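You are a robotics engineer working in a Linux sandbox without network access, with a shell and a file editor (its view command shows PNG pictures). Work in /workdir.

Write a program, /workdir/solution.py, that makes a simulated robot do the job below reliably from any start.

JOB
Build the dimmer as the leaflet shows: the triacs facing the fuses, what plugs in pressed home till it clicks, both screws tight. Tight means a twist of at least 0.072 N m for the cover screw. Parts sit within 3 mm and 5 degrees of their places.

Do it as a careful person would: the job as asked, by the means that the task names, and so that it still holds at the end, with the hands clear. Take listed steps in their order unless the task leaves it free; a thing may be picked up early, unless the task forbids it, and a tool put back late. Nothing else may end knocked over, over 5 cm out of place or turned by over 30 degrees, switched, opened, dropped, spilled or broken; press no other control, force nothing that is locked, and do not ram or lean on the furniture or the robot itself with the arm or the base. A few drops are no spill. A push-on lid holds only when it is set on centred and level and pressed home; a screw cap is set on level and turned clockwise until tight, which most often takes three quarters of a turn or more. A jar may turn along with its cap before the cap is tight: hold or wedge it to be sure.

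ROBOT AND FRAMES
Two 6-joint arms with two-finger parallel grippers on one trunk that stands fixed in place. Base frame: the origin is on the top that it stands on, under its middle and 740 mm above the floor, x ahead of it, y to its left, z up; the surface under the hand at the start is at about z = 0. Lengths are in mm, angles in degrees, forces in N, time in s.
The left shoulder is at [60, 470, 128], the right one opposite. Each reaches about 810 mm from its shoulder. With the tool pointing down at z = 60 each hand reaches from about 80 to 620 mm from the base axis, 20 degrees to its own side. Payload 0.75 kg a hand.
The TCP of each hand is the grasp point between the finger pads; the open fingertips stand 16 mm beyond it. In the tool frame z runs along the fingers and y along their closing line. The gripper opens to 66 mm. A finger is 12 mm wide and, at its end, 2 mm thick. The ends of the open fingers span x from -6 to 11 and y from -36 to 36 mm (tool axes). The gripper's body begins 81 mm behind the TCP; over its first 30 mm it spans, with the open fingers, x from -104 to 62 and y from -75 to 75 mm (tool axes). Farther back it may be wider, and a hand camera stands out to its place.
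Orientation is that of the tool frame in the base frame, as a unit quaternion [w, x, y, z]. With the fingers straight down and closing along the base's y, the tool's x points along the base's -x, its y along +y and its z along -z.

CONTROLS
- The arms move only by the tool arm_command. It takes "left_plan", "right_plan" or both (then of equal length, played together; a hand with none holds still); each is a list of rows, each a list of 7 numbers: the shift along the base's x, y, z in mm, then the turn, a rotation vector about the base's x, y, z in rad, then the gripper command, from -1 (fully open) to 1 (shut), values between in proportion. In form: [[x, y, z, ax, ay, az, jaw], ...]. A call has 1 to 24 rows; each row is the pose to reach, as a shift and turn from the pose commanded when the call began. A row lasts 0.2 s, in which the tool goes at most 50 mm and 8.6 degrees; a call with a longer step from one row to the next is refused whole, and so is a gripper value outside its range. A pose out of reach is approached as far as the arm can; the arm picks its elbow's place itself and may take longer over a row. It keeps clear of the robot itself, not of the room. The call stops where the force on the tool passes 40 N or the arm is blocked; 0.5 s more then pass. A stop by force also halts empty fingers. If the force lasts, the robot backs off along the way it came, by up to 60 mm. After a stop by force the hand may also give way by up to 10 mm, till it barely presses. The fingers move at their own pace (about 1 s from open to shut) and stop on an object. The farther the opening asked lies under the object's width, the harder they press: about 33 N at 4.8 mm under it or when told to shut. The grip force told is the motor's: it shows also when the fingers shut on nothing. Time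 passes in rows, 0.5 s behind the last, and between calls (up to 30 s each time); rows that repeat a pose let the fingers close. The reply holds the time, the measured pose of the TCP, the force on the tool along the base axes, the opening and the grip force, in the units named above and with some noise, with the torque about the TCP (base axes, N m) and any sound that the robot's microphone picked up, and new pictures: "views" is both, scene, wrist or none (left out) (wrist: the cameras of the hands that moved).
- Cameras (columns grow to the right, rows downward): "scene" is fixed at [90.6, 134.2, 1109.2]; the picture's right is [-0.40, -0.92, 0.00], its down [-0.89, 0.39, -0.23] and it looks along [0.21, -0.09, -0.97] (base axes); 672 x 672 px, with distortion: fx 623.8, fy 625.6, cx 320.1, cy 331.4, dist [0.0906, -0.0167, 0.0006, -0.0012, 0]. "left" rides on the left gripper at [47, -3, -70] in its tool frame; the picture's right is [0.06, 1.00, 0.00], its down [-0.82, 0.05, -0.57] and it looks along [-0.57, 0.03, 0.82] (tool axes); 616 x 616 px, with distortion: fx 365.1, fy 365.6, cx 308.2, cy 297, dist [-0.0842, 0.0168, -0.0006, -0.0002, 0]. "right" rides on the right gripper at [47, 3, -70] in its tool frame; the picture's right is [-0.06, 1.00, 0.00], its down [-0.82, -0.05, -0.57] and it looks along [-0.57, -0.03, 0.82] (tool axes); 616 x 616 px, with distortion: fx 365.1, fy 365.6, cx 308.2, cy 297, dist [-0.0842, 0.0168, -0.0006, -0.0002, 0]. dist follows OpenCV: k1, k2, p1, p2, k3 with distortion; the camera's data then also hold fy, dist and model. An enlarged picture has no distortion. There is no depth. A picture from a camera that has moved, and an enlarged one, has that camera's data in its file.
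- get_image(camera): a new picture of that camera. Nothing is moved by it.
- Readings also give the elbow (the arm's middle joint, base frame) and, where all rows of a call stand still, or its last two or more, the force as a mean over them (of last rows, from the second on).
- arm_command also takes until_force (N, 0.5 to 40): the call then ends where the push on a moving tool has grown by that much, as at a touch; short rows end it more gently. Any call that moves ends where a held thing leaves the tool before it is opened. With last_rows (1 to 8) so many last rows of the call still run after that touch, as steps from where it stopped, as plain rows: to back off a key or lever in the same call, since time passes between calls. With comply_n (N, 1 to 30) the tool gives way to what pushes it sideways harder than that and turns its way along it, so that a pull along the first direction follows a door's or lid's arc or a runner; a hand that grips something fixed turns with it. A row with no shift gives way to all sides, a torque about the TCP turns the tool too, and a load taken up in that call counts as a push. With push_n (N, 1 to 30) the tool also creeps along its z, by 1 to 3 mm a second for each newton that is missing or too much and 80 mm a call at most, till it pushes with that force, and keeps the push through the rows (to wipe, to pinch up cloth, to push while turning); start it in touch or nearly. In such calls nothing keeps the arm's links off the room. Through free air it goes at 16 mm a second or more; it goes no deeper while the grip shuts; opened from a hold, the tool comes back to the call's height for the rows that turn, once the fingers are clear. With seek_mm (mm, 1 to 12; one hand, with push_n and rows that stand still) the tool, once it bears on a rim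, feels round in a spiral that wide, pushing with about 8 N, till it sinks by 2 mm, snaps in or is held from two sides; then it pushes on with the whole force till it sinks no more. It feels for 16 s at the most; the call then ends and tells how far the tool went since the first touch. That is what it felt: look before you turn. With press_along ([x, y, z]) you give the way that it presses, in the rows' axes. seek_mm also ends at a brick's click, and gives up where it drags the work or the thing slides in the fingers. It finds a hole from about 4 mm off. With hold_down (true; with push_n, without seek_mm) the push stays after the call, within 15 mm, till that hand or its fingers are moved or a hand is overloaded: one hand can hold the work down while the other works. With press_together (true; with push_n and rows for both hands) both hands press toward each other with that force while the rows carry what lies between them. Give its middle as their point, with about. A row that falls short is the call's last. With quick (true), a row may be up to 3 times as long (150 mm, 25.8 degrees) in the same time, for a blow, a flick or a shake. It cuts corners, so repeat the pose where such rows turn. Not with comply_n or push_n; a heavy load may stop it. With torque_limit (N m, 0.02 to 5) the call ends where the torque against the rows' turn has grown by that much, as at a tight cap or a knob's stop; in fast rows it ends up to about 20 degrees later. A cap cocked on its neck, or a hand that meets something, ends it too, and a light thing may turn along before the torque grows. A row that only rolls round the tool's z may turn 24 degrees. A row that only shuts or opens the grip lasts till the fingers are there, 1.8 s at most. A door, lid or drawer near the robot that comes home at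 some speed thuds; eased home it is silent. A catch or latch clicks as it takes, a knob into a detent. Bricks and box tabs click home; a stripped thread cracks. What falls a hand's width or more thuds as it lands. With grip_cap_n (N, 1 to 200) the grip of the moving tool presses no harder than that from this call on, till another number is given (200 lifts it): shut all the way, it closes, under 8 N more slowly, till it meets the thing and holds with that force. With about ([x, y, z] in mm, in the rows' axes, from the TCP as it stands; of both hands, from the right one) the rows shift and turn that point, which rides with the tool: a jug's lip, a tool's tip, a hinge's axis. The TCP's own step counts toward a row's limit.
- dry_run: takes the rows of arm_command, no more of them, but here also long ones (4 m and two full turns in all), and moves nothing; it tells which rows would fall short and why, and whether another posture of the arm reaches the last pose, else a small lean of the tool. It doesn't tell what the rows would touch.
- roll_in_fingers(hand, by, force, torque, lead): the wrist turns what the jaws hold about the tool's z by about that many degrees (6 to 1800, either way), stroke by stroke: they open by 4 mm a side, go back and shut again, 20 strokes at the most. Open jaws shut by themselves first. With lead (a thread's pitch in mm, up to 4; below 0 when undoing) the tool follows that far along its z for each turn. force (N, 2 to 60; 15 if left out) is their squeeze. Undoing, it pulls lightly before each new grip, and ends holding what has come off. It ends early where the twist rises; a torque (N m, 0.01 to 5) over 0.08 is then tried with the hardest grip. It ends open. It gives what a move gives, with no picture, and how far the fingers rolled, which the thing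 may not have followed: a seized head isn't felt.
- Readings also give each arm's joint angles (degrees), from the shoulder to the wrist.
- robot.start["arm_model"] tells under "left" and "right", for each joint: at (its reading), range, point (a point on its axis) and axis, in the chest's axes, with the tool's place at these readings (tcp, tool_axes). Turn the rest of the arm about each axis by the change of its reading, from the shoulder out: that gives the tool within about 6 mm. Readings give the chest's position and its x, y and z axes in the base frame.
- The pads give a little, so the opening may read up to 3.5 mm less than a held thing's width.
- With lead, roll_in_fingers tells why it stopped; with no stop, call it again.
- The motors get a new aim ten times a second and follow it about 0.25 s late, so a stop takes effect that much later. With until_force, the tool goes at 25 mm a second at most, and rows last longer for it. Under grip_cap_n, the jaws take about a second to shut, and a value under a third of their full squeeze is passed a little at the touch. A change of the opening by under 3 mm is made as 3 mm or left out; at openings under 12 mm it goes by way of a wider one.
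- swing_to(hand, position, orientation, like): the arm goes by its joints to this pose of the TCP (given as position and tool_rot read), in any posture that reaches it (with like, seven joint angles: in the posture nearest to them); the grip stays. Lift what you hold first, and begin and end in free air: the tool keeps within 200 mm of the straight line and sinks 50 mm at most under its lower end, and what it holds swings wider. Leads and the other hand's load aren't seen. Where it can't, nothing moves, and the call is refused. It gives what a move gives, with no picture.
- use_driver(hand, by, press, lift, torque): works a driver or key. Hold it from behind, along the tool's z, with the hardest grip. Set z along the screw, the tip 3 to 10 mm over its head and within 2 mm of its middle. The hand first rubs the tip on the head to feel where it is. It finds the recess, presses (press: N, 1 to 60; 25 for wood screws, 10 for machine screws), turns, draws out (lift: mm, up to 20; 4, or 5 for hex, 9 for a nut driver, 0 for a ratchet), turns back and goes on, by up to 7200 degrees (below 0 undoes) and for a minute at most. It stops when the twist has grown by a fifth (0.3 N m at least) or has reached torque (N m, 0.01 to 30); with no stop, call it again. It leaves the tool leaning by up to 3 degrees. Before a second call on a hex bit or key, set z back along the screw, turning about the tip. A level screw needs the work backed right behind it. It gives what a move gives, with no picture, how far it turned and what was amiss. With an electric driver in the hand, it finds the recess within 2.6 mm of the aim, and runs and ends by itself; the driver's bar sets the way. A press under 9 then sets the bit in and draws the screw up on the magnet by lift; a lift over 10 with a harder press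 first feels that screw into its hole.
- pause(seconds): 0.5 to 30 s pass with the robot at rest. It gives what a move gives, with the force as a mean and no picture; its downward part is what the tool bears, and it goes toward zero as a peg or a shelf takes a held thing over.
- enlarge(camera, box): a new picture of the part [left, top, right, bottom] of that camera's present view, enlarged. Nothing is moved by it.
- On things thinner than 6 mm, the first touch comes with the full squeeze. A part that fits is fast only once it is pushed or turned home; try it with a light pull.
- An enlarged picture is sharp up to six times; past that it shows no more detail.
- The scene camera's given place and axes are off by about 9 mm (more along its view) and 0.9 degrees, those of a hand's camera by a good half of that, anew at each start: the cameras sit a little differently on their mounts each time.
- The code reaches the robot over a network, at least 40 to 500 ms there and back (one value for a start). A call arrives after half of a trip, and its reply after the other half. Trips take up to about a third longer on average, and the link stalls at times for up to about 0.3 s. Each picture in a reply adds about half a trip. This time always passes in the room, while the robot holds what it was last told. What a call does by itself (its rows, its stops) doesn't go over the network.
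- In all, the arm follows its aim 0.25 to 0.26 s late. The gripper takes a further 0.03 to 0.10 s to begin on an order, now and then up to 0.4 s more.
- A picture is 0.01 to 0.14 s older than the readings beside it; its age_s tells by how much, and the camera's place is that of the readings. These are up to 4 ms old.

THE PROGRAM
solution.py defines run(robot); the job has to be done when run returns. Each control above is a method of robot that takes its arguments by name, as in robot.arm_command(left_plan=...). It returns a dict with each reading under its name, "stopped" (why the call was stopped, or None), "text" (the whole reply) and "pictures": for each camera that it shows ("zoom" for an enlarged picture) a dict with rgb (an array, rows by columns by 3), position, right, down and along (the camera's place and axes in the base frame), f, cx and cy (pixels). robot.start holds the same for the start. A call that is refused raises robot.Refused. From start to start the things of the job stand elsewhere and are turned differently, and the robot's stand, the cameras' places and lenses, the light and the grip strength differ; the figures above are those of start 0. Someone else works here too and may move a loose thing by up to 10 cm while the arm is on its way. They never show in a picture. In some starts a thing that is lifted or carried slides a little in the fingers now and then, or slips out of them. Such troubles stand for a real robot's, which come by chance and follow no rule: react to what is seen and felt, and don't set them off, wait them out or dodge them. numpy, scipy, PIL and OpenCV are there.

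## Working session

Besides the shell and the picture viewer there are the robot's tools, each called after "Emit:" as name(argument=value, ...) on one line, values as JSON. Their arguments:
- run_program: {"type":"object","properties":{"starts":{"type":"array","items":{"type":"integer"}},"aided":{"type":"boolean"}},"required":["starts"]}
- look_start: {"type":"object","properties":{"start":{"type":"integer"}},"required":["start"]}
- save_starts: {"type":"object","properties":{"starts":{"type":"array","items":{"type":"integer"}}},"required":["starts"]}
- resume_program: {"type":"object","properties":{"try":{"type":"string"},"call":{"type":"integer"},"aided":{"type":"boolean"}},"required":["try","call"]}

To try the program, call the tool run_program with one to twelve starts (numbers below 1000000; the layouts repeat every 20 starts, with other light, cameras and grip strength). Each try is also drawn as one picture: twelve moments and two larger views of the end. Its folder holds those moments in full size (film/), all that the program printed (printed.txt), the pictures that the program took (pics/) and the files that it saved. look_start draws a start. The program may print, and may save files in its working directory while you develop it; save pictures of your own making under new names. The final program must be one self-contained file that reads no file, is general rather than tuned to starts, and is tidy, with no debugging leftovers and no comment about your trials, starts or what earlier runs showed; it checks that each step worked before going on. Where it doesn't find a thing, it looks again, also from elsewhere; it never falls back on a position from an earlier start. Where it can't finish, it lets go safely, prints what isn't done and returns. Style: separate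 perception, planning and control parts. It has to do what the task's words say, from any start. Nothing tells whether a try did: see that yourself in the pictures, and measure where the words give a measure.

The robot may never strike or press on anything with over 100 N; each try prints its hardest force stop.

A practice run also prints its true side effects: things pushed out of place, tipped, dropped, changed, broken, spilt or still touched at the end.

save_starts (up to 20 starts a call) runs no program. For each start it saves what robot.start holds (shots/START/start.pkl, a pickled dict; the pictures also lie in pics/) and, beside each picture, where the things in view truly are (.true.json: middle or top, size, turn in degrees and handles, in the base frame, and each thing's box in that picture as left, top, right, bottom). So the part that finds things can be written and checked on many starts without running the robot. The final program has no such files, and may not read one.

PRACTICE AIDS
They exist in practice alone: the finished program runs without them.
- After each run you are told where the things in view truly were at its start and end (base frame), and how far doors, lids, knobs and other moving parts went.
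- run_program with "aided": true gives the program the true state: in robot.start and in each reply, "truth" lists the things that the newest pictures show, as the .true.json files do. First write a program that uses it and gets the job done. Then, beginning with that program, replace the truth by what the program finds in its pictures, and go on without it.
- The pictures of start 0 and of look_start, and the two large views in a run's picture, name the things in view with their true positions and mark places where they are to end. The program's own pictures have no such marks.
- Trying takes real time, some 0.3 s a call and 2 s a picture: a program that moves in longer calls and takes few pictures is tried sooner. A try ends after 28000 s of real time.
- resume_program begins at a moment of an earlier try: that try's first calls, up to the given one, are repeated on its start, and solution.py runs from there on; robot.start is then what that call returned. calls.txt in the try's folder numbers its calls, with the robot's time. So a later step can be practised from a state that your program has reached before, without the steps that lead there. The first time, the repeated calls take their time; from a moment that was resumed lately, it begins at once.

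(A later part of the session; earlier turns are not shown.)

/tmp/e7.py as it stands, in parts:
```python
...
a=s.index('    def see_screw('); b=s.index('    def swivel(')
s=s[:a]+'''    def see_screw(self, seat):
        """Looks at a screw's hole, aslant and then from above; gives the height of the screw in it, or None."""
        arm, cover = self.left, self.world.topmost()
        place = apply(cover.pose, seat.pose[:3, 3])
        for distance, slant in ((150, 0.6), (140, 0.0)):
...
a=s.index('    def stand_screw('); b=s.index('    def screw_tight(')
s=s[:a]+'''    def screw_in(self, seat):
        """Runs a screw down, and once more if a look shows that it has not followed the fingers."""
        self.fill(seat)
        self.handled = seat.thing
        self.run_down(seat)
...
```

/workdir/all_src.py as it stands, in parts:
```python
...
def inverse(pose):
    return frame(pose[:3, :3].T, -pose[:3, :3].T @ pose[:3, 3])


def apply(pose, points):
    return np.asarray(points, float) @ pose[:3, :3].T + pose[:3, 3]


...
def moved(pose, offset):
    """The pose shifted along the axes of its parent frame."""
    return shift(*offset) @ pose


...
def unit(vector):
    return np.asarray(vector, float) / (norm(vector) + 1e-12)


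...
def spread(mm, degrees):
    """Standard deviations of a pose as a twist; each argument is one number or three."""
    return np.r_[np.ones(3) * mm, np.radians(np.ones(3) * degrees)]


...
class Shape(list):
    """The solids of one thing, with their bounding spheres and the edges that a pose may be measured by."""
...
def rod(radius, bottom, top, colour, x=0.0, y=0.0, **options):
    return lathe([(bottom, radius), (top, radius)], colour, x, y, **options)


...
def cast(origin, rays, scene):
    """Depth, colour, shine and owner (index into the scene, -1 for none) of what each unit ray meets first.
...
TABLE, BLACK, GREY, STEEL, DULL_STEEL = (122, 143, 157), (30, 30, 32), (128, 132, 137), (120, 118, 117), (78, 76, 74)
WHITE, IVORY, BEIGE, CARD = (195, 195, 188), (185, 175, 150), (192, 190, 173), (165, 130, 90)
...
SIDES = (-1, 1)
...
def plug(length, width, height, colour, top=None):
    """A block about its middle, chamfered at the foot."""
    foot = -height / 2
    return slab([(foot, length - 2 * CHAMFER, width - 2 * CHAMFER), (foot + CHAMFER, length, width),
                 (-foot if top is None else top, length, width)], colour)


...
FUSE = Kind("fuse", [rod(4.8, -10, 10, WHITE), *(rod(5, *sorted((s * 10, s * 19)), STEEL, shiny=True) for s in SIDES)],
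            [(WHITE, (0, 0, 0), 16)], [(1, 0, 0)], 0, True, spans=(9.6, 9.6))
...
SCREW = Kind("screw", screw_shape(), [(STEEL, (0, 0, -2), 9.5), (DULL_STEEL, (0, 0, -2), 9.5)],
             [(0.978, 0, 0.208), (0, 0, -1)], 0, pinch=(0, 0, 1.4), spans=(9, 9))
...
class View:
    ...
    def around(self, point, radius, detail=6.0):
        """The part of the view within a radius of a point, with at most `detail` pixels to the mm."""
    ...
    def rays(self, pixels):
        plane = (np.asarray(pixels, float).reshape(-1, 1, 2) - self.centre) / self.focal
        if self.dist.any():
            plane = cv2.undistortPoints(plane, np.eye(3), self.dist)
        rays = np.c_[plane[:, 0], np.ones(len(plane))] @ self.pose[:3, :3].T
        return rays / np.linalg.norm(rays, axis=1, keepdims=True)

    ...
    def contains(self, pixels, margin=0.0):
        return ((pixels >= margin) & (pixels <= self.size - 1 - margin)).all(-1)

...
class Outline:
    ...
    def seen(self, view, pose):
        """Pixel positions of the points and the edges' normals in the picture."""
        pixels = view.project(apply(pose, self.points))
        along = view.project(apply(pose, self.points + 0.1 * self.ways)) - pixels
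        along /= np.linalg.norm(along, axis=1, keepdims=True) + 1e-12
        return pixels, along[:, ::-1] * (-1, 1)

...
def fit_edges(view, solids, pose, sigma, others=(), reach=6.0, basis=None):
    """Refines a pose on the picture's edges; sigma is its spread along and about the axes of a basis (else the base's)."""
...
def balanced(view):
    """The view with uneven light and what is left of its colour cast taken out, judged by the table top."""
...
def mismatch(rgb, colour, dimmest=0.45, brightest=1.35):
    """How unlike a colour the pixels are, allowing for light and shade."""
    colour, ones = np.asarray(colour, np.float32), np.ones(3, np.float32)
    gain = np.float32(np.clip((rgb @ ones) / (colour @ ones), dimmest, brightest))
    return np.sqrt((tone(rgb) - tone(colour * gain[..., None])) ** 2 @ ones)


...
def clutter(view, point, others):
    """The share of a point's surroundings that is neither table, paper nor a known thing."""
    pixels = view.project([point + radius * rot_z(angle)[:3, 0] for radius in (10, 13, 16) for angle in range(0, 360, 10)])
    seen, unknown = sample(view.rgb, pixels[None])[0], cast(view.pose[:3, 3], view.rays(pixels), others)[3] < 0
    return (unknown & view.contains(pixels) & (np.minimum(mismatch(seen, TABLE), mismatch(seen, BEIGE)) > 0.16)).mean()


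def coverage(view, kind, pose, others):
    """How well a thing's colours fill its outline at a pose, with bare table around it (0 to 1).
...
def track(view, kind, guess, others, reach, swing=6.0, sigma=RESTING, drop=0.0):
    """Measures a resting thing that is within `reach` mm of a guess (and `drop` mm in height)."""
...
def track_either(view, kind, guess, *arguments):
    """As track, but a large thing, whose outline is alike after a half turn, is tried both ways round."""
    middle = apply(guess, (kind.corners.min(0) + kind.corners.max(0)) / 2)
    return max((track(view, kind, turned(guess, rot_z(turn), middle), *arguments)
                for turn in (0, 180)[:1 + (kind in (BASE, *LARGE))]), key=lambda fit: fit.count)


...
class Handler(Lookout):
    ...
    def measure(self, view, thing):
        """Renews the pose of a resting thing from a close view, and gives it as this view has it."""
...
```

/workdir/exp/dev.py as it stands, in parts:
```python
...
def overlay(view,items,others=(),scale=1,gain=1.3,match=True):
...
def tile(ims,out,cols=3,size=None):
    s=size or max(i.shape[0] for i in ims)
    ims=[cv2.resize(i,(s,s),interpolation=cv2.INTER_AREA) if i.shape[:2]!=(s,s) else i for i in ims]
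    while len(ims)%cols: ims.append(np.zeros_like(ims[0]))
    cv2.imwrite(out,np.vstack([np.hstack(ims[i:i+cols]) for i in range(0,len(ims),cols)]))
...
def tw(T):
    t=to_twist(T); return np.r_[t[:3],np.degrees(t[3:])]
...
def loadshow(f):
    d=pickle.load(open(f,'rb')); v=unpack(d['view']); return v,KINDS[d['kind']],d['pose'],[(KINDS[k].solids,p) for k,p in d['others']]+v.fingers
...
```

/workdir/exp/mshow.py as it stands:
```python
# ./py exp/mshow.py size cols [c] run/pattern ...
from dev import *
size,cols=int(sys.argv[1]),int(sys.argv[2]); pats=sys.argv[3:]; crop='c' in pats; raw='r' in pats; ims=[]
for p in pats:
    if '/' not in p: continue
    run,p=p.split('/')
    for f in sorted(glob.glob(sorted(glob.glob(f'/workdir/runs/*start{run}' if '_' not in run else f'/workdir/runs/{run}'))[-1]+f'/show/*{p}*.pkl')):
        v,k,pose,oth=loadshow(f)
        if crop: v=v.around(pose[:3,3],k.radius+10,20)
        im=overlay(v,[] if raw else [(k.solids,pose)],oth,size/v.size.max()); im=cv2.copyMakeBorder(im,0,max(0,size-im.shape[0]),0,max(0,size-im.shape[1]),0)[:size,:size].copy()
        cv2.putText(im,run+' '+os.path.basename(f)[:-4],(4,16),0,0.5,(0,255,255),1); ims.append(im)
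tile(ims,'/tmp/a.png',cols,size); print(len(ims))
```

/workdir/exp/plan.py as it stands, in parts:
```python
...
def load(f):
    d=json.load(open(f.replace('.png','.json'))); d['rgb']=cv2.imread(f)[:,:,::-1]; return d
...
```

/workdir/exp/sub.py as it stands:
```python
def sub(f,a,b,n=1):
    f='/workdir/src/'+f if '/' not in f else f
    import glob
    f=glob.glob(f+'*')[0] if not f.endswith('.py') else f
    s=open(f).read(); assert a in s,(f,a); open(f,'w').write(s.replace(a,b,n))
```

```bash
cd /workdir && ./py exp/mshow.py 320 5 c 146/measure 146/held; ls runs/058_start146/show | grep -E "measure|held" | tr '\n' ' '; sed -n 128,217p src/c_models.py
```

```text
19
0053_002_measure.pkl 0061_003_held.pkl 0077_005_measure.pkl 0085_006_held.pkl 0117_009_measure.pkl 0124_010_held.pkl 0139_012_measure.pkl 0157_013_measure.pkl 0170_014_measure.pkl 0180_016_measure.pkl 0189_017_held.pkl 0201_019_measure.pkl 0212_021_measure.pkl 0231_023_measure.pkl 0241_025_measure.pkl 0244_026_measure.pkl 0263_028_measure.pkl 0282_031_measure.pkl 0292_033_measure.pkl             squarish([(27, 12), (44, 15.15), (54, 15.65), (86.5, 16)], RUBBER),
            squarish([(86.5, 16), (92, 15.75), (96.5, 14.6), (100, 11.3), (102, 6)], YELLOW)]


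FACES = ((0, 1, 0), (0, -1, 0), (0, 0, 1), (1, 0, 0), (-1, 0, 0), (0, 0, -1))
HALF_TURNS = (rot_x(180), rot_y(180), rot_z(180))

BASE = Kind("base", base_shape(), [(GREY, (0, -14, PLATE_TOP), 175)])
BOARD = Kind("board", board_shape(), [(BLUE, (0, 3, 22), 32)], pinch=(0, 3, 15), spans=(30, 26.5))
COVER = Kind("cover", cover_shape(), [(BLACK, (0, 0, 76), 38)], pinch=(0, 0, 72), spans=(None, 12))
HOLDER = Kind("fuse holder", holder_shape(), [(CARD, (0, 0, 5), 46)], turns=2, pinch=(0, 0, 3), spans=(None, 30))
BLOCK = Kind("screw block", block_shape(), [(CARD, (0, 0, 9), 48)], turns=2)
FUSE = Kind("fuse", [rod(4.8, -10, 10, WHITE), *(rod(5, *sorted((s * 10, s * 19)), STEEL, shiny=True) for s in SIDES)],
            [(WHITE, (0, 0, 0), 16)], [(1, 0, 0)], 0, True, spans=(9.6, 9.6))
CHOKE = Kind("choke", [lathe([(s * z, r) for z, r in ((3.6, 12.7), (5.1, 12.3), (6.15, 11.2), (6.5, 9.8)) for s in SIDES], COPPER),
                       rod(5.5, -6.52, 6.52, (55, 48, 45), fit=False, solid=False, shiny=True)],
             [(COPPER, (0, 0, 0), 23)], [(0, 0, 1), (1, 0, 0)], 0, True, spans=(25.4, 25.4))
CAPACITOR = Kind("capacitor", [plug(26, 11, 20, YELLOW)],
                 [(YELLOW, (0, 0, 0), 24)], [FACES[k] for k in (0, 2, 3, 5)], 2, twins=HALF_TURNS[:1],
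                 pinch=(0, 0, 3), spans=(26, 11, 20))
RELAY = Kind("relay", [plug(28, 20, 28, ORANGE), box(16, 10, 13.9, 14.3, WHITE, solid=False)],
             [(ORANGE, (0, 0, 0), 31)], [FACES[k] for k in (0, 2, 3, 5)], 2, twins=map(rot_y, (90, 180, 270)),
             pinch=(0, 0, 4), spans=(28, 20, 28))
TRIAC = Kind("triac", triac_shape(), [(RED, (0, 0, -13), 20)], FACES, twins=HALF_TURNS[2:],
             pinch=(0, 0, 4), spans=(26, 18, 34))
TERMINAL = Kind("terminal block", terminal_shape(),
                [(GREEN, (0, 0, 0), 27)], [FACES[k] for k in (0, 2, 3, 5)], 2, twins=HALF_TURNS[:1],
                pinch=(0, 0, 3.5), spans=(30, 14, 21))
SCREW = Kind("screw", screw_shape(), [(STEEL, (0, 0, -2), 9.5), (DULL_STEEL, (0, 0, -2), 9.5)],
             [(0.978, 0, 0.208), (0, 0, -1)], 0, pinch=(0, 0, 1.4), spans=(9, 9))
KNOB = Kind("knob", [lathe([(-9, 12.2), (8, 12.2), (8.8, 11.2)], BLACK), rod(9.2, 8.7, 8.9, ORANGE, solid=False)],
            [(ORANGE, (0, 0, 9), 16), (BLACK, (0, 0, 0), 23)], [(0, 0, 1), (1, 0, 0), (0, 0, -1)], 0, spans=(24.6, 24.6))
DRIVER = Kind("screwdriver", driver_shape(), [(RUBBER, (0, 0, 56), 44)], [(0.997, 0, 0.076)], 0,
              pinch=(0, 0, 72), spans=(32, 32))
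LARGE = (BOARD, COVER)
FLAT = (*LARGE, BASE, HOLDER, BLOCK)
DRIVER_TIP = np.array([0.0, 0.0, -102.0])
SCREW_TOP = np.array([0.0, 0.0, 4.0])
RECESS_DEPTH = 2.15
STANDING = 4.75  # how far a screw's head is off the cover before its thread has taken


def finger_shape(opening):
    """Both fingers in the tool's frame: the wedges and the heels behind them."""
    solids = []
    for s in SIDES:
        wedge = [(x, y, 16) for x in (-1.4, 8.6) for y in (0, 1.5)] + [(x, y, -36) for x in (-19.8, 19.3) for y in (5.1, 24.2)]
        heel = [(x, y, z) for z, xs in ((-33, (-19, 19)), (-42, (-27, 27)), (-65, (-22, 22))) for x in xs for y in (5, 25)]
        for points, exact in ((wedge, True), (heel, False)):
            solids.append(Solid([(x, s * (opening / 2 + y), z) for x, y, z in points], (38, 38, 38), fit=exact))
    return Shape(solids)


def hand_shape():
    """The gripper behind its fingers: rail, motor and wrist, hand camera, and the bracket opposite it."""
    bracket = [(-25, -108), (-50, -103), (-88, -88), (-104, -96), (-104, -118), (-70, -135), (-25, -128)]
    return [box(48, 150, -92, -65, BLACK), box(56, 64, -225, -92, BLACK), box(42, 16, -88, -68, BLACK, 42),
            Solid([(x, y, z) for x, z in bracket for y in (-24, 24)])]


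class Seat:
    """Where a kind of thing belongs on its carrier.

    entry: how far above that it first meets its guides; proud: how far above it a thing within its guides may stop;
    steepest: how far the hand may lean to fit it; clicks: whether it has to be pressed home;
    thing: what is in it; height: for a screw, how far it has still to be turned down.
    """

    def __init__(self, kind, carrier, pose, entry, steepest, clicks=False, proud=2.7):
        self.kind, self.carrier, self.pose = kind, carrier, pose
        self.entry, self.steepest, self.clicks, self.proud = entry, steepest, clicks, proud
        self.forces = (12, 20, 26) if clicks else (8, 12) if kind is SCREW else ()
        self.thing, self.height = None, STANDING


def leaflet():
    """The seats in the leaflet's order."""
    top = BOARD_THICKNESS
    return [Seat(BOARD, BASE, shift(z=BOARD_BOTTOM), 43, 36),
            *(Seat(FUSE, BOARD, shift(s * 47, -22, top + 9) @ rot_y(90), 7, 24, True, 1.0) for s in SIDES),
            *(Seat(CHOKE, BOARD, shift(s * 47, 12, top + 6.5), 16, 31) for s in SIDES),
            *(Seat(CAPACITOR, BOARD, shift(0, y, top + 10), 4, 16, True) for y in (-28, -50)),
            Seat(RELAY, BOARD, shift(0, 46, top + 14), 5, 16, True),
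            *(Seat(TRIAC, BOARD, shift(s * 47, 46, top + 17), 5.3, 16, True) for s in SIDES),
            *(Seat(TERMINAL, BASE, shift(s * 47, -86.9, PLATE_TOP + 10.5), 6, 16, True) for s in SIDES),
            Seat(COVER, BASE, shift(z=PLATE_TOP), 19, 21),
            *(Seat(SCREW, COVER, shift(s * 80, 0, COVER_HEIGHT + 6), 6, 46, proud=0.25) for s in SIDES),
            *(Seat(KNOB, COVER, shift(s * 47, -50, COVER_HEIGHT + 12), 12, 16, True) for s in SIDES)]
```

View /tmp/a.png

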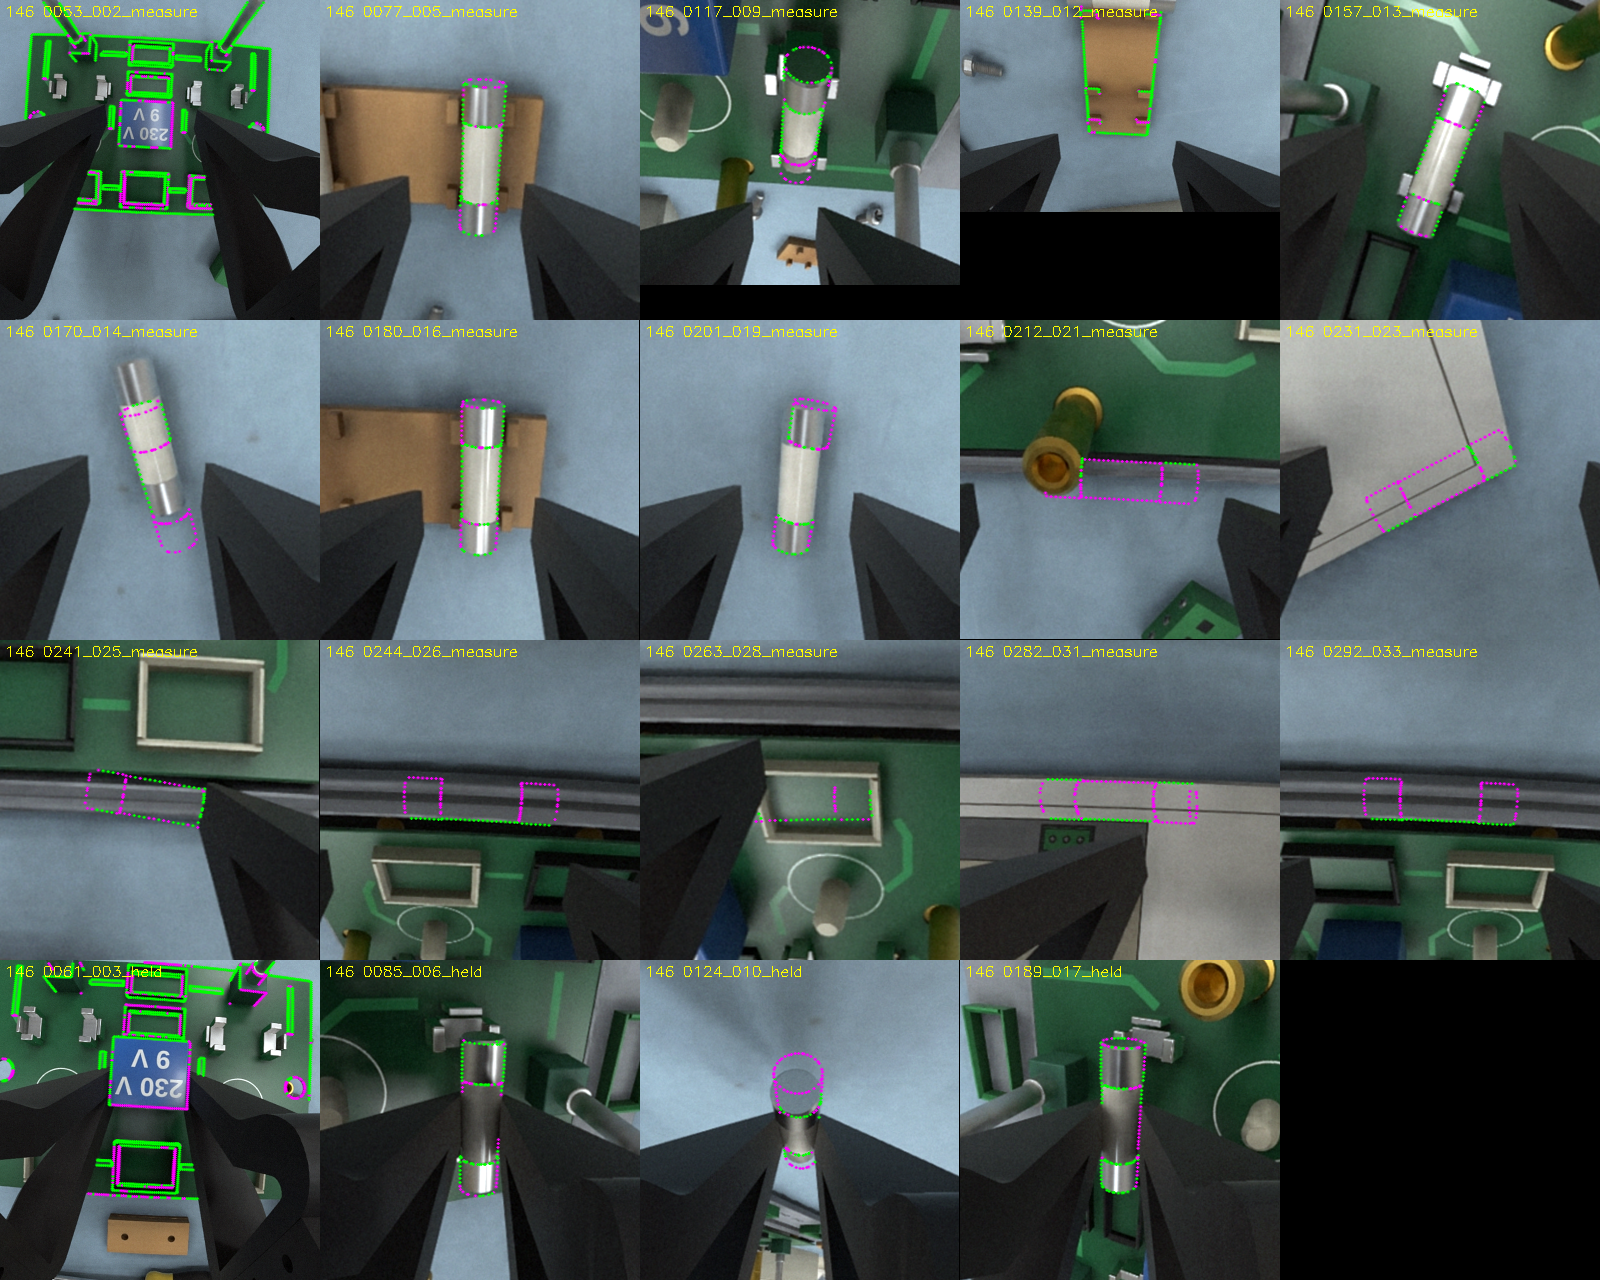

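```bash
cd /workdir && ./lg 058_start144 "app \[|stops so far|cand|lowered|carrier|twist|unwind|stroke| end " | awk '/STEP 14/{f=1} f' | cut -c1-170 | head -75; grep -n "def cast" -A32 src/b_solids.py; cat exp/t_depth.py
```

```text
[506|1167] STEP 14 fit the screw real 1115 cpu 84
[506|1167] MOVE left screw [496.32 313.99 4.63] cost 2 lean 0 0 [500. 380. 4.63]
[510|1177] measure screw 0.46 73 0.64 [-0.01 -0.01 2.42] [-0.9 0.38 -0.21]
[512|1181] at grasp [0.67 0.44 1.14 0.02 0.39 -0.06] [-0.8 -0.8 2.1]
[513|1183] gripped 7.8 9 29.1
[518|1191] held screw 0.87 130 [-1.23 -0.08 1.36 -0.19 0.08 -0.94] 7.8
[523|1200] MOVE left screw [500. 380. 4.63] cost 21 lean 45 33 True
[526|1206] measure screw 0.68 132 0.65 [-0.02 0.03 -0.19] [1.67 1.23 -0.07]
[528|1210] at grasp [1.16 -0.63 0.23 0.15 -0.32 -0.4] [0.5 0.7 2.5]
[529|1212] gripped 7.8 9 29.1
[534|1220] cross 0.9 1.5
[534|1220] held screw 0.92 158 [-0.46 -0.08 2.71 -0.91 -0.57 -0.58] 7.8
[539|1230] pressed 8 [-0.01 0.04 -0.12] [-0.65 -0.54 10.8]
[540|1232] pressed 12 [-0.01 0.06 -0.33] [-0.8 -1.81 16.93]
[545|1238] seated 0.83 [-0.39 -0.34 -0.68] 0.5
[545|1238] CHECKPOINT 545
[545|1238] STEP 15 fit the screw real 1187 cpu 88
[545|1238] MOVE left screw [338.22 52.61 4.63] cost 3 lean 0 0 [200. 60. 4.63]
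[550|1253] measure screw 0.56 75 0.68 [0. -0. 0.27] [1.08 -1.62 -0.09]
[552|1258] at grasp [-0.65 -1.06 0.84 0.09 -0.2 -0.1] [-0.4 -0.6 2.5]
[553|1259] gripped 7.8 9 28.9
[558|1271] held screw 0.77 85 [-0.5 0.03 2.87 -0.09 -0.1 0.43] 7.8
[563|1280] MOVE left screw [200. 60. 4.63] cost 20 lean 50 28 True
[567|1290] measure screw 0.51 101 0.58 [0.04 -0.02 -1.28] [-1.59 -3.57 -0.88]
[570|1297] at grasp [0.16 0.57 0.22 -0.25 -0.03 -0.02] [0.5 -1.2 1.8]
[571|1298] gripped 0.0 9 22.5
[571|1298] TROUBLE 15 fit the screw the fingers missed the screw
[581|1314] seated 0.26 [-1.55 1.58 -0.19] 0.5
[584|1317] seated 0.33 [-0.27 -0.5 -0.07] 0.2
[584|1317] gone screw [198.41 56.43 4.63]
[584|1317] MOVE left screw [269.58 -149.06 4.63] cost 49 lean 45 45 [160. 40. 4.63]
[589|1335] measure screw 0.35 53 0.59 [-0. 0.02 -10.49] [-1.52 -3.36 -0.01]
[592|1342] at grasp [0.56 -0.35 0.05 -0.02 -0.18 0.09] [0.2 0.1 2.8]
[593|1343] gripped 2.6 9 28.8
[601|1364] MOVE left screw [160. 40. 4.63] cost 16 lean 50 28 True
[605|1373] measure screw 0.2 32 0.22 [-0. 0. -9.55] [-7.99 -7.4 0.12]
[605|1373] TROUBLE 15 fit the screw the screw is not where it was
[615|1391] seated 0.28 [-1.21 1.81 -0.17] 0.6
[618|1394] seated 0.31 [-0.51 0.26 -0.1] 0.1
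[618|1394] gone knob [367.22 -18.73 8.99]
[618|1394] MOVE left screw [182.61 99.69 4.63] cost 0 lean 0 0 [180. 80. 4.63]
[621|1403] measure screw 0.54 72 0.64 [-0. 0. -1.19] [0.6 1.51 -0.09]
[624|1410] at grasp [-0.15 0.09 0.27 -0.09 0.09 0.08] [1.1 -2. 2.9]
[625|1411] gripped 7.8 9 29.1
[629|1417] held screw 0.77 86 [-0.3 0.1 2.57 -0.13 0.04 0.62] 7.8
[634|1426] MOVE left screw [180. 80. 4.63] cost 16 lean 50 28 True
[638|1436] measure screw 0.57 115 0.56 [0.05 -0.03 -0.94] [-1.01 -4.07 -0.8]
[641|1443] at grasp [-0.02 0.5 0.24 -0.44 -0.11 -0.02] [0.7 -0.8 2.2]
[642|1444] gripped 7.5 9 29.0
[647|1455] cross 0.93 1.0
[647|1455] held screw 0.92 147 [-1.35 -0.06 4.03 -0.31 0.82 -0.16] 7.5
[652|1462] cross 0.94 0.4
[652|1462] held screw 0.98 157 [-0.07 0.01 0.12 0.09 0.34 0.05] 7.5
[657|1472] pressed 8 [-0.11 0.03 -0.14] [-0.7 0.32 11.13]
[658|1473] pressed 12 [-0.01 0.04 -0.25] [-2.49 2.62 15.11]
[663|1479] seated 0.83 [-0.42 -0.34 -0.71] 0.2
[663|1479] CHECKPOINT 663
[663|1479] STEP 16 run the screw down real 1415 cpu 107
[725|1610] seated 0.67 [-0.93 0.98 -0.74] 1.4
[725|1610] height [-0.93 -0.86 5.63] [-0.39 0.15 3.53] [0.22 0.42 -0.88]
[725|1610] CHECKPOINT 725
[725|1610] STEP 17 run the screw down real 1556 cpu 108
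[788|1744] seated 0.84 [-0.04 0.33 -0.33] 0.5
[788|1744] height [-0.31 -0.02 3.67] [-0.15 0.14 3.25] [0.35 0.34 -0.88]
[788|1744] CHECKPOINT 788
[788|1744] STEP 18 tighten the screw real 1683 cpu 110
[791|1752] measure screwdriver 0.59 139 0.81 [-0.65 0.01 -0.33] [0.44 1.77 0.22]
[793|1757] at grasp [0.46 -0.35 -0.15 -0.08 0.04 -0.14] [0.9 0.5 2.1]
[794|1759] gripped 32.5 32 28.6
[798|1774] swivelled [-0.41 -2.77 3.47] [0.7 0.8 5.] 31.3
[800|1777] held screwdriver 0.83 206 [0.9 -0.22 -1.72 -2.19 -1.54 -0.56] 31.3
[803|1784] held screwdriver 0.83 203 [0.01 -0. -0.05 -0.04 -0.04 0.42] 31.3
[805|1790] driver in [-2.14 6.56 185.87] [0.24 0.24 -1.36] [-1.1 -0.8 14.1] [-30.28 -1.84 88.33 -0.16 91.01 -99.84]
[817|1803] out [-5.3 4.1 -4.8] [-0.14, -0.15, -0.04]
[817|1803] CHECKPOINT 817
107:def cast(origin, rays, scene):
108-    """Depth, colour, shine and owner (index into the scene, -1 for none) of what each unit ray meets first.
109-
110-    The scene is a list of (shape, pose).
111-    """
112-    depth = np.full(len(rays), np.inf)
113-    colour = np.tile(np.array(TABLE, float), (len(rays), 1))
114-    shiny, owner = np.zeros(len(rays), bool), np.full(len(rays), -1)
115-    axis = unit(rays.sum(0))
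116-    angle = math.acos(np.clip((rays @ axis).min(initial=1.0), -1, 1))
117-    for index, (solids, pose) in enumerate(scene):
118-        start, ways = apply(inverse(pose), origin), rays @ pose[:3, :3]
119-        for solid in solids.within(start, axis @ pose[:3, :3], angle):
120-            to_centre = solid.centre - start
121-            along = ways @ to_centre
122-            near = np.flatnonzero(to_centre @ to_centre - along ** 2 < solid.radius ** 2)
123-            if not len(near):
124-                continue
125-            height = solid.planes[:, :3] @ start + solid.planes[:, 3]
126-            slope = ways[near] @ solid.planes[:, :3].T
127-            slope[np.abs(slope) < 1e-9] = 1e-9
128-            reach = -height / slope
129-            entries = np.where(slope < 0, reach, -np.inf)
130-            face = entries.argmax(1)
131-            enter = entries.max(1)
132-            hit = (enter < np.where(slope > 0, reach, np.inf).min(1)) & (enter > 0) & (enter < depth[near])
133-            rise = solid.planes[face[hit], :3] @ pose[2, :3]
134-            depth[near[hit]], shiny[near[hit]], owner[near[hit]] = enter[hit], solid.shiny, index
135-            colour[near[hit]] = solid.colour * (0.62 + 0.38 * np.clip(rise, -0.4, 1.0))[:, None]
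136-    return depth, colour, shiny, owner
137-
from dev import *
import dev
for r in ('149','144','151','155','145','147'):
  L=open(f'/workdir/runs/058_start{r}/log.txt').read()
  for f in sorted(glob.glob(f'/workdir/runs/058_start{r}/show/*measure.pkl'))[:60]:
    v,k,pose,oth=loadshow(f)
    if k is not SCREW: continue
    ray=unit(apply(pose,SCREW_TOP)-v.pose[:3,3])
    if ray[2]<-0.62: continue
    c=int(os.path.basename(f)[:4])
    if c>720 and r=='149': break
    g=re.search(r'\[%d\|.*?measure.*\n(?:.*(?:app|grasp).*\n)*(.*)'%c,L)[1][8:30]
    w=v.around(pose[:3,3],20)
    ds=np.arange(-12,13,2.); fits=[fit_edges(w,k.solids,moved(pose,d*ray),spread(2,(2,2,5)),oth,3.0) for d in ds]
    print(r,c,'el %.0f'%np.degrees(np.arcsin(-ray[2])),'z %.1f'%pose[2,3],[x.count for x in fits],'best d',[round(float((x.pose-pose)[:3,3]@ray),1) for x in sorted(fits,key=lambda x:-x.count)[:3]],g)
```

```bash
cd /workdir && grep -E "^\[(58[0-9])\|" runs/058_start144/log.txt | grep cand | cut -c1-120; cat > exp/t_a.py <<'E'
from dev import *
ims=[]
for n in ('0567','0589','0638'):
    f=glob.glob(f'/workdir/runs/058_start144/show/{n}*measure.pkl')[0]
    v,k,pose,oth=loadshow(f); ims.append(overlay(v,[(k.solids,pose)],oth,520/v.size.max()))
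    b=balanced(v); print(n,clutter(b,apply(pose,(0,0,-4)),oth),coverage(b,k,pose,oth))
ps=sorted(glob.glob('/workdir/runs/058_start144/pics/*left.png'))
print([os.path.basename(p) for p in ps if 570<int(os.path.basename(p)[:3] if os.path.basename(p)[3]=='_' else os.path.basename(p)[:4])<590], len(ps))
tile(ims,'/tmp/a.png',3,520)
E
./py exp/t_a.py; ls runs/058_start144/pics | tail -5; grep -n "def screw_shape" -A8 src/c_models.py
```

```text
[584|1317]   cand screw 0.73 [ 269.58 -149.06    4.63] 1 False
[584|1317]   cand screw 0.64 [207.96  97.74   4.63] 0 False
0567 0.009259259259259259 0.5839727195225917
0589 0.05555555555555555 0.5876116071428574
0638 0.037037037037037035 0.5593803786574871
['572_left.png', '580_left.png', '588_left.png'] 128
912_left.png
925_left.json
925_left.png
932_left.json
932_left.png
119:def screw_shape():
120-    return [lathe([(0, 4.5), (3.1, 4.5), (4, 3.676)], STEEL, shiny=True),
121-            lathe([(-12, 1.7), (-10.8, 2.44), (0, 2.44)], STEEL, shiny=True),
122-            rod(3.676, 3.98, 4.02, STEEL, solid=False), rod(2.896, 4.0, 4.04, STEEL, solid=False, shiny=True)]
123-
124-
125-def driver_shape():
126-    return [lathe([(-102, 0.8), (-99, 2.7), (-84, 2.9)], BLACK), rod(3, -84, 3, STEEL, shiny=True),
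127-            squarish([(2, 5.6), (5.6, 10.8), (9.5, 12.5), (27, 12)], YELLOW),
```

View /tmp/a.png

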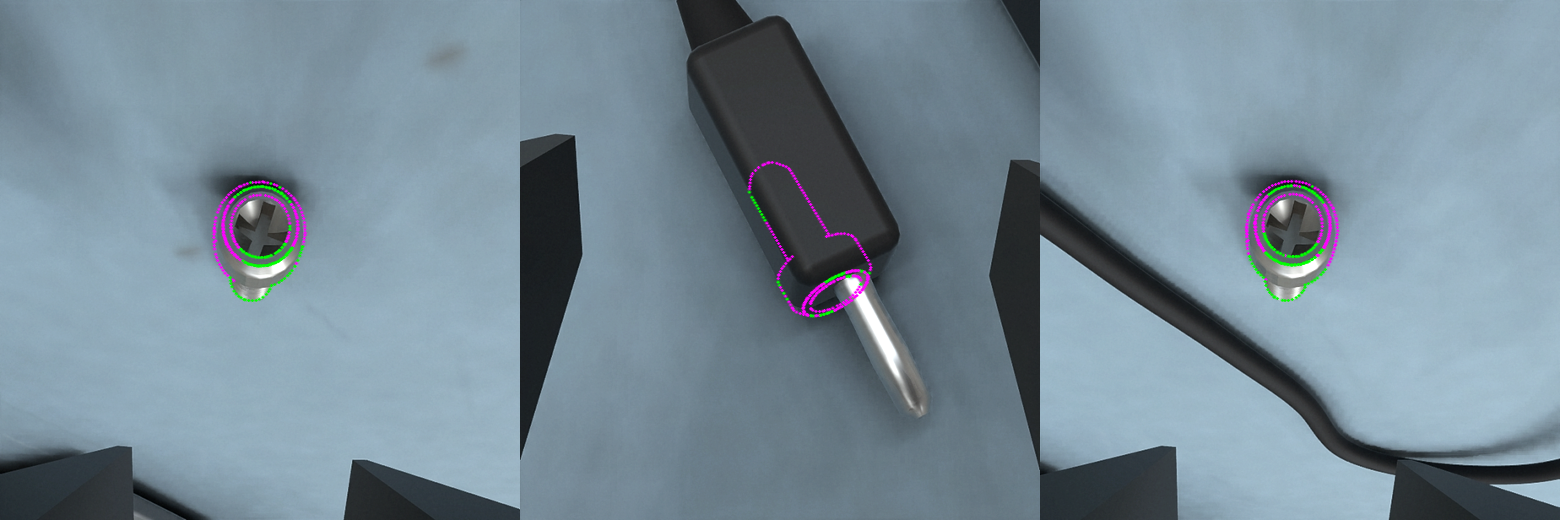

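```bash
cd /workdir && sed -i 's/if ray\[2\]<-0.62: continue/if ray[2]<-0.8: continue/' exp/t_depth.py && time ./py exp/t_depth.py | cut -c1-200; grep -n "def levelled" -A8 src/a_geometry.py; cat exp/t_disc.py; cat exp/sub.py 2>/dev/null || find . -name sub.py
```

```text
149 553 el 28 z 4.4 [82, 75, 74, 82, 88, 85, 95, 97, 129, 121, 123, 123, 117] best d [6.6, 7.4, 7.9] 5] MOVE left screw [47
149 556 el 27 z 4.6 [80, 82, 77, 82, 97, 91, 89, 96, 120, 119, 121, 119, 118] best d [7.2, 6.4, 6.7] 6]   gripped 0.0 9 24.
149 594 el 26 z 4.5 [91, 88, 80, 71, 86, 85, 87, 91, 110, 112, 115, 111, 103] best d [7.3, 6.8, 7.7] 4] MOVE left screw [36
149 597 el 27 z 4.5 [88, 86, 74, 90, 96, 95, 90, 96, 121, 118, 118, 117, 110] best d [6.1, 6.5, 7.0] 5]   gripped 0.0 9 24.
149 617 el 28 z 4.5 [70, 78, 74, 74, 85, 83, 81, 77, 114, 116, 113, 117, 115] best d [7.8, 7.0, 8.4] 5] MOVE left screw [48
149 620 el 27 z 4.6 [80, 80, 80, 80, 85, 92, 84, 85, 115, 114, 118, 113, 116] best d [8.2, 9.1, 7.3] 6]   gripped 0.0 9 22.
149 640 el 27 z 4.5 [76, 74, 78, 85, 84, 90, 81, 82, 119, 116, 118, 119, 113] best d [6.6, 7.8, 7.4] 7]   gripped 0.0 9 23.
149 662 el 27 z 4.7 [77, 77, 76, 76, 88, 92, 85, 90, 117, 111, 116, 116, 110] best d [6.7, 7.7, 8.1] 6]   gripped 0.0 9 23.
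149 683 el 27 z 4.5 [84, 81, 82, 84, 89, 86, 86, 93, 116, 120, 119, 118, 112] best d [7.0, 7.3, 7.8] 8]   gripped 0.0 9 24.
149 705 el 26 z 4.5 [79, 80, 78, 81, 87, 85, 84, 83, 123, 119, 117, 110, 114] best d [6.9, 7.4, 7.8] 4]   gripped 0.0 9 24.
144 526 el 37 z 4.6 [73, 85, 97, 121, 125, 126, 122, 117, 122, 119, 115, 103, 98] best d [-0.6, -1.3, 0.8] 2]   gripped 7.8 9 29.
144 567 el 33 z 3.8 [56, 53, 80, 83, 85, 105, 101, 110, 114, 107, 117, 109, 92] best d [5.8, 5.0, 4.6] 8]   gripped 0.0 9 22.
144 605 el 29 z 4.8 [42, 37, 40, 41, 42, 40, 41, 37, 35, 32, 30, 37, 29] best d [-11.0, -3.6, -5.6] 3] TROUBLE 15 fit the 
144 638 el 34 z 3.8 [73, 63, 84, 84, 105, 108, 112, 118, 122, 115, 121, 115, 112] best d [5.0, 5.9, 4.5] 4]   gripped 7.5 9 29.
151 680 el 30 z 3.8 [76, 86, 88, 127, 127, 127, 127, 122, 129, 122, 89, 86, 85] best d [1.5, -1.0, -0.3] 4]   gripped 7.8 9 32.
151 722 el 32 z 4.4 [62, 71, 72, 70, 80, 82, 82, 82, 100, 102, 94, 97, 93] best d [5.9, 5.2, 7.0] 2]   gripped 0.0 9 25.
151 747 el 32 z 4.4 [58, 75, 68, 75, 79, 79, 73, 86, 97, 99, 98, 99, 99] best d [5.7, 7.0, 8.1] 4] MOVE left screw [16
151 750 el 30 z 4.6 [72, 79, 76, 78, 78, 77, 80, 77, 109, 106, 108, 107, 108] best d [5.5, 6.6, 7.9] 7]   gripped 7.5 9 32.
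155 548 el 37 z 4.2 [72, 81, 97, 103, 115, 113, 113, 112, 112, 104, 75, 71, 61] best d [-1.4, -0.6, -0.1] 1]   gripped 7.8 9 33.
155 564 el 28 z 4.9 [73, 81, 91, 90, 111, 118, 115, 111, 109, 88, 93, 97, 83] best d [-0.5, -0.2, -1.0] 5]   gripped 7.8 9 33.
155 608 el 34 z 4.8 [70, 54, 61, 77, 85, 79, 87, 84, 82, 81, 79, 67, 75] best d [-0.1, -1.3, 0.7] 0]   gripped 7.6 9 32.
145 555 el 31 z 4.5 [81, 88, 75, 78, 85, 90, 119, 122, 124, 118, 121, 118, 120] best d [4.9, 4.5, 5.7] 7]   gripped 7.7 9 33.
145 598 el 34 z 4.1 [65, 76, 79, 97, 111, 112, 110, 116, 110, 111, 94, 88, 77] best d [1.2, 0.1, -0.7] 8]   gripped 7.7 9 33.
147 523 el 30 z 3.2 [82, 74, 83, 114, 113, 117, 110, 113, 112, 110, 115, 71, 75] best d [0.9, 3.3, -0.2] 3]   gripped 7.8 9 27.
147 565 el 31 z 4.0 [80, 73, 83, 70, 73, 83, 89, 104, 104, 111, 106, 101, 104] best d [6.2, 6.8, 4.7] 6] MOVE left screw [46
147 568 el 32 z 4.1 [71, 79, 84, 84, 78, 85, 91, 117, 115, 112, 113, 108, 104] best d [4.8, 5.5, 7.0] 6]   gripped 7.6 9 26.
119:def levelled(pose, like):
120-    """A pose with its height and tilt taken from another."""
121-    turn = heading((pose[:3, :3] @ like[:3, :3].T)[:, 0])
122-    return frame(rot_z(turn)[:3, :3] @ like[:3, :3], (*pose[:2, 3], like[2, 3]))
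123-
124-
125-def spread(mm, degrees):
126-    """Standard deviations of a pose as a twist; each argument is one number or three."""
127-    return np.r_[np.ones(3) * mm, np.radians(np.ones(3) * degrees)]
# re-run discovery on the stored sweep of runs; compare with truth
from why import *
import time
NAMES={'dimmer board':'board','ring choke':'choke','cartridge fuse':'fuse','yellow capacitor':'capacitor','triac module':'triac','terminal block':'terminal block','cover screw':'screw','black knob':'knob','dimmer cover':'cover'}
for run in sys.argv[1:]:
    B=loadck(cks(run)[0]); W=B.world; n=int(run.split('start')[1])
    W.things=W.all_of(BASE); vs=sweep_views(run,B); t=time.time(); W.take_stock(vs,unusual=False)
    bad=[]
    for th in truth(n):
        k=NAMES.get(th['name']) or ('relay' if 'relay' in th['name'] else None)
        if k:
            d=min([norm(x.pose[:2,3]-th['centre'][:2]) for x in W.all_of(KINDS[k])],default=999)
            if d>8: bad.append((k,th['centre'],round(d)))
    print(run,'%.0fs'%(time.time()-t),'missing',[k.name for k in STOCK if W.missing(k)],bad,flush=True)
def sub(f,a,b,n=1):
    f='/workdir/src/'+f if '/' not in f else f
    import glob
    f=glob.glob(f+'*')[0] if not f.endswith('.py') else f
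    s=open(f).read(); assert a in s,(f,a); open(f,'w').write(s.replace(a,b,n))
real	0m6.143s
user	0m6.172s
sys	0m0.128s
```

```bash
cd /workdir && cat > exp/e1.py <<'E'
from sub import sub
sub('f_','''    return (unknown & view.contains(pixels) & (np.minimum(mismatch(seen, TABLE), mismatch(seen, BEIGE)) > 0.16)).mean()''',
'''    strange = np.minimum(mismatch(seen, TABLE, 0.62), mismatch(seen, BEIGE, 0.62)) > 0.16
    return (unknown & view.contains(pixels) & strange).mean()''')
sub('f_','''    A screw must also lie by itself: steel that sticks out of something is the pin of a plug.
''','''    Something grey must also differ from what it lies on, and a screw must lie by itself: steel that sticks out of
    something is the pin of a plug.
''')
sub('f_','''    if kind is SCREW:
        _, behind, _, ground = cast(view.pose[:3, 3], rays[own], others)
        filled &= (ground < 0) | (mismatch(seen[own], behind, 0.65, np.where(behind.sum(1) < 110, 1.7, 1.35)) > 0.13)
''','''    if kind in (SCREW, FUSE):
        _, behind, _, ground = cast(view.pose[:3, 3], rays[own], others)
        filled &= (ground < 0) | (mismatch(seen[own], behind, 0.65, np.where(behind.sum(1) < 110, 1.7, 1.35)) > 0.13)
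    if kind is SCREW:
''')
sub('f_','''def track_near(view, kind, guess, others):''','''def ranged(view, kind, fit, others):
    """The best of some fits along the line of sight: in a low view, the table's level says little about the distance."""
    ray, view = unit((fit.pose - view.pose)[:3, 3]), view.around(fit.pose[:3, 3], 2 * kind.radius)
    if ray[2] < -0.7:
        return fit
    fits = [fit_edges(view, kind.solids, moved(fit.pose, distance * ray), spread(2, (2, 2, 5)), others, 3.0)
            for distance in range(-4, 11, 2)]
    best = sorted(fits, key=lambda fit: fit.count)[-3:]
    return sorted(best, key=lambda fit: fit.pose[:3, 3] @ ray)[1]


def track_near(view, kind, guess, others):''')
sub('f_','''    if kind is SCREW:
        fits = [track(view, kind, guess, others, reach, 10.0, nearby) for reach in (2.5, 5.0, 10.0)]
        return max(((fit, coverage(colours, kind, fit.pose, others)) for fit in fits), key=lambda pair: pair[0].count * pair[1])
    fit = track_either(view, kind, guess, others, 10.0, 6.0, nearby)
    if fit.quality < 0.6:
        wider = track_either(view, kind, guess, others, 22.0, 16.0, nearby)
        fit = wider if wider.quality > fit.quality + 0.08 else fit
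''','''    if kind in (SCREW, FUSE):
        searches = ((2.5, 10), (5, 10), (10, 10)) if kind is SCREW else ((5, 6), (10, 6), (10, 20), (22, 16), (22, 40))
        fit = max((track(view, kind, guess, others, reach, swing, nearby) for reach, swing in searches),
                  key=lambda fit: fit.count * coverage(colours, kind, fit.pose, others))
        fit = ranged(view, kind, fit, others) if kind is SCREW else fit
    else:
        fit = track_either(view, kind, guess, others, 10.0, 6.0, nearby)
        if fit.quality < 0.6:
            wider = track_either(view, kind, guess, others, 22.0, 16.0, nearby)
            fit = wider if wider.quality > fit.quality + 0.08 else fit
''')
sub('l_','arm.opening > 2 if move.rough','arm.opening > 3 if move.rough')
E
cd exp && ../py e1.py; cd ..; cat > exp/t_fuse.py <<'E'
from dev import *
import dev
def fuse(col):
    return Shape([rod(4.8, -10, 10, col), *(rod(5, *sorted((s * 10, s * 19)), STEEL, shiny=True) for s in SIDES)])
fs=[]
for f in sorted(glob.glob('/workdir/runs/058_start*/show/*measure.pkl')):
    d=pickle.load(open(f,'rb'))
    if d['kind']=='fuse': fs.append(f)
for f in fs:
    v,k,pose,oth=loadshow(f); out=[]
    if '146' not in f and '149' not in f and '141' not in f and '143' not in f and '151' not in f: continue
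    for col in (WHITE,(225,225,215),(245,245,235)):
        FUSE.solids=fuse(col)
        fit,c=track_near(v,k,pose,oth); out.append('%.2f %3d %.2f %s'%(fit.quality,fit.count,c,np.r_[(fit.pose-pose)[:3,3],tw(fit.pose@inverse(pose))[5]].round(1)))
    print(f[-31:-16],' | '.join(out))
E
time ./py exp/t_fuse.py
```

```text
rt141/show/0219 0.69  77 0.92 [-0.   0.2 -0.4 -0.2] | 0.70  78 0.92 [-0.   0.2 -0.4 -0.1] | 0.69  77 0.92 [-0.   0.1 -0.4 -0.1]
rt141/show/0252 0.53  60 0.78 [-0.   0.1 -0.3  0.2] | 0.63  73 0.78 [ 0.   0.1 -0.3  0.1] | 0.64  74 0.78 [ 0.   0.1 -0.3  0.1]
rt146/show/0077 0.74  90 0.91 [-0.1 -0.2 -0.6 -0. ] | 0.75  92 0.91 [-0.1 -0.2 -0.6 -0. ] | 0.75  92 0.91 [-0.1 -0.2 -0.6 -0. ]
rt146/show/0117 0.49  70 0.48 [-0.6 -8.7 -0.  -0. ] | 0.48  68 0.45 [-0.5 -8.7 -0.1 -0.1] | 0.47  67 0.44 [-0.5 -8.7 -0.1 -0.1]
rt146/show/0157 0.70  68 0.99 [-0.  -0.2  0.1  0.1] | 0.67  64 0.99 [-0.  -0.   0.1 -0. ] | 0.71  69 0.98 [-0.  -0.2  0.1  0.1]
rt146/show/0170 0.57  62 0.85 [-2.9 10.5 -1.4 -1.4] | 0.65  83 0.85 [-2.8 10.6 -1.1 -1.4] | 0.66  84 0.85 [-2.8 10.6 -1.1 -1.4]
rt146/show/0180 0.62  75 0.86 [ 0.1  0.2 -0.8 -0.2] | 0.65  78 0.86 [ 0.1  0.2 -0.7 -0.2] | 0.63  76 0.86 [ 0.1  0.2 -0.8 -0.2]
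rt146/show/0201 0.56  51 0.85 [-0.6 -0.6 -0.9  5.9] | 0.61  76 0.86 [-0.7 -0.6 -0.7  5.2] | 0.61  76 0.86 [-0.7 -0.5 -0.7  5.2]
rt146/show/0212 0.23  21 0.27 [-1.6 -0.  -0.  -0.1] | 0.25  21 0.21 [-1.7 -0.   0.   0. ] | 0.15  11 0.17 [-5.7  0.1 -0.  -1.2]
rt146/show/0231 0.23  25 0.43 [ 0. -0. -0.  0.] | 0.40  43 0.42 [-0.1  0.2  0.1  0.3] | 0.41  44 0.42 [-0.1  0.2  0.1  0. ]
rt146/show/0241 0.53  43 0.56 [ 1.   0.6 -0.2  7.7] | 0.44  37 0.51 [-0.1  0.1 -0.1  0.1] | 0.45  42 0.48 [-1.2  0.3 -0.3  4.2]
rt146/show/0244 0.34  34 0.77 [-0.  -0.7 -0.   0. ] | 0.29  34 0.63 [-1.1  0.5 -0.4 -3.2] | 0.28  33 0.57 [-1.1  0.5 -0.4 -3.2]
rt146/show/0263 0.45  22 0.50 [-0.4 -2.4 -0.7  0.3] | 0.53  26 0.42 [-0.3 -2.4 -0.7 -0.8] | 0.55  27 0.38 [-0.4 -2.4 -0.8 -2.4]
rt146/show/0282 0.56  46 0.28 [ 12.9 -14.6  -0.2   0.2] | 0.44  59 0.48 [ -0.6 -17.5   0.8  -0.1] | 0.44  58 0.48 [ -0.5 -17.2   0.7  -0.1]
rt146/show/0292 0.34  35 0.80 [ 0.3 -6.   0.2  0.1] | 0.31  38 0.68 [-1.3 -5.1  0.1 -0.2] | 0.22  27 0.59 [-1.  -0.6 -0.3  3.3]
rt149/show/0077 0.77  85 0.88 [ 0.1 -0.3 -0.7 -0. ] | 0.77  85 0.88 [ 0.1 -0.3 -0.7 -0.1] | 0.77  85 0.89 [ 0.1 -0.3 -0.6 -0.1]
rt149/show/0113 0.81  64 0.99 [ 0.   0.  -0.  -1.6] | 0.82  65 0.99 [-0.   0.   0.  -1.6] | 0.81  64 0.99 [ 0.   0.  -0.1 -1.6]
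rt149/show/0126 0.49  41 0.81 [-0.2 -0.1 -0.6 -0.1] | 0.65  74 0.81 [-0.1 -0.  -0.4 -0.1] | 0.66  75 0.81 [-0.1 -0.  -0.3 -0.1]
rt149/show/0157 0.76  86 0.81 [ 0.1 -0.3 -0.7 -0. ] | 0.76  86 0.81 [ 0.1 -0.3 -0.7  0. ] | 0.77  87 0.81 [ 0.1 -0.3 -0.7 -0. ]
rt149/show/0159 0.74  86 0.80 [ 0.1 -0.2 -0.6  0. ] | 0.76  89 0.80 [ 0.1 -0.2 -0.5  0.1] | 0.76  89 0.80 [ 0.1 -0.2 -0.5  0.1]
rt151/show/0075 0.68  75 0.90 [ 0.   0.1 -0.2 -0.1] | 0.69  76 0.90 [ 0.   0.1 -0.2 -0. ] | 0.69  76 0.90 [ 0.   0.1 -0.2 -0. ]
rt151/show/0095 0.81  94 0.88 [-0.  -0.1 -0.3  0. ] | 0.83  96 0.88 [-0.  -0.1 -0.3  0. ] | 0.82  95 0.88 [-0.  -0.1 -0.3  0. ]
python3.13: can't open file '/workdir/e1.py': [Errno 2] No such file or directory

real	0m7.518s
user	0m7.589s
sys	0m0.093s
```

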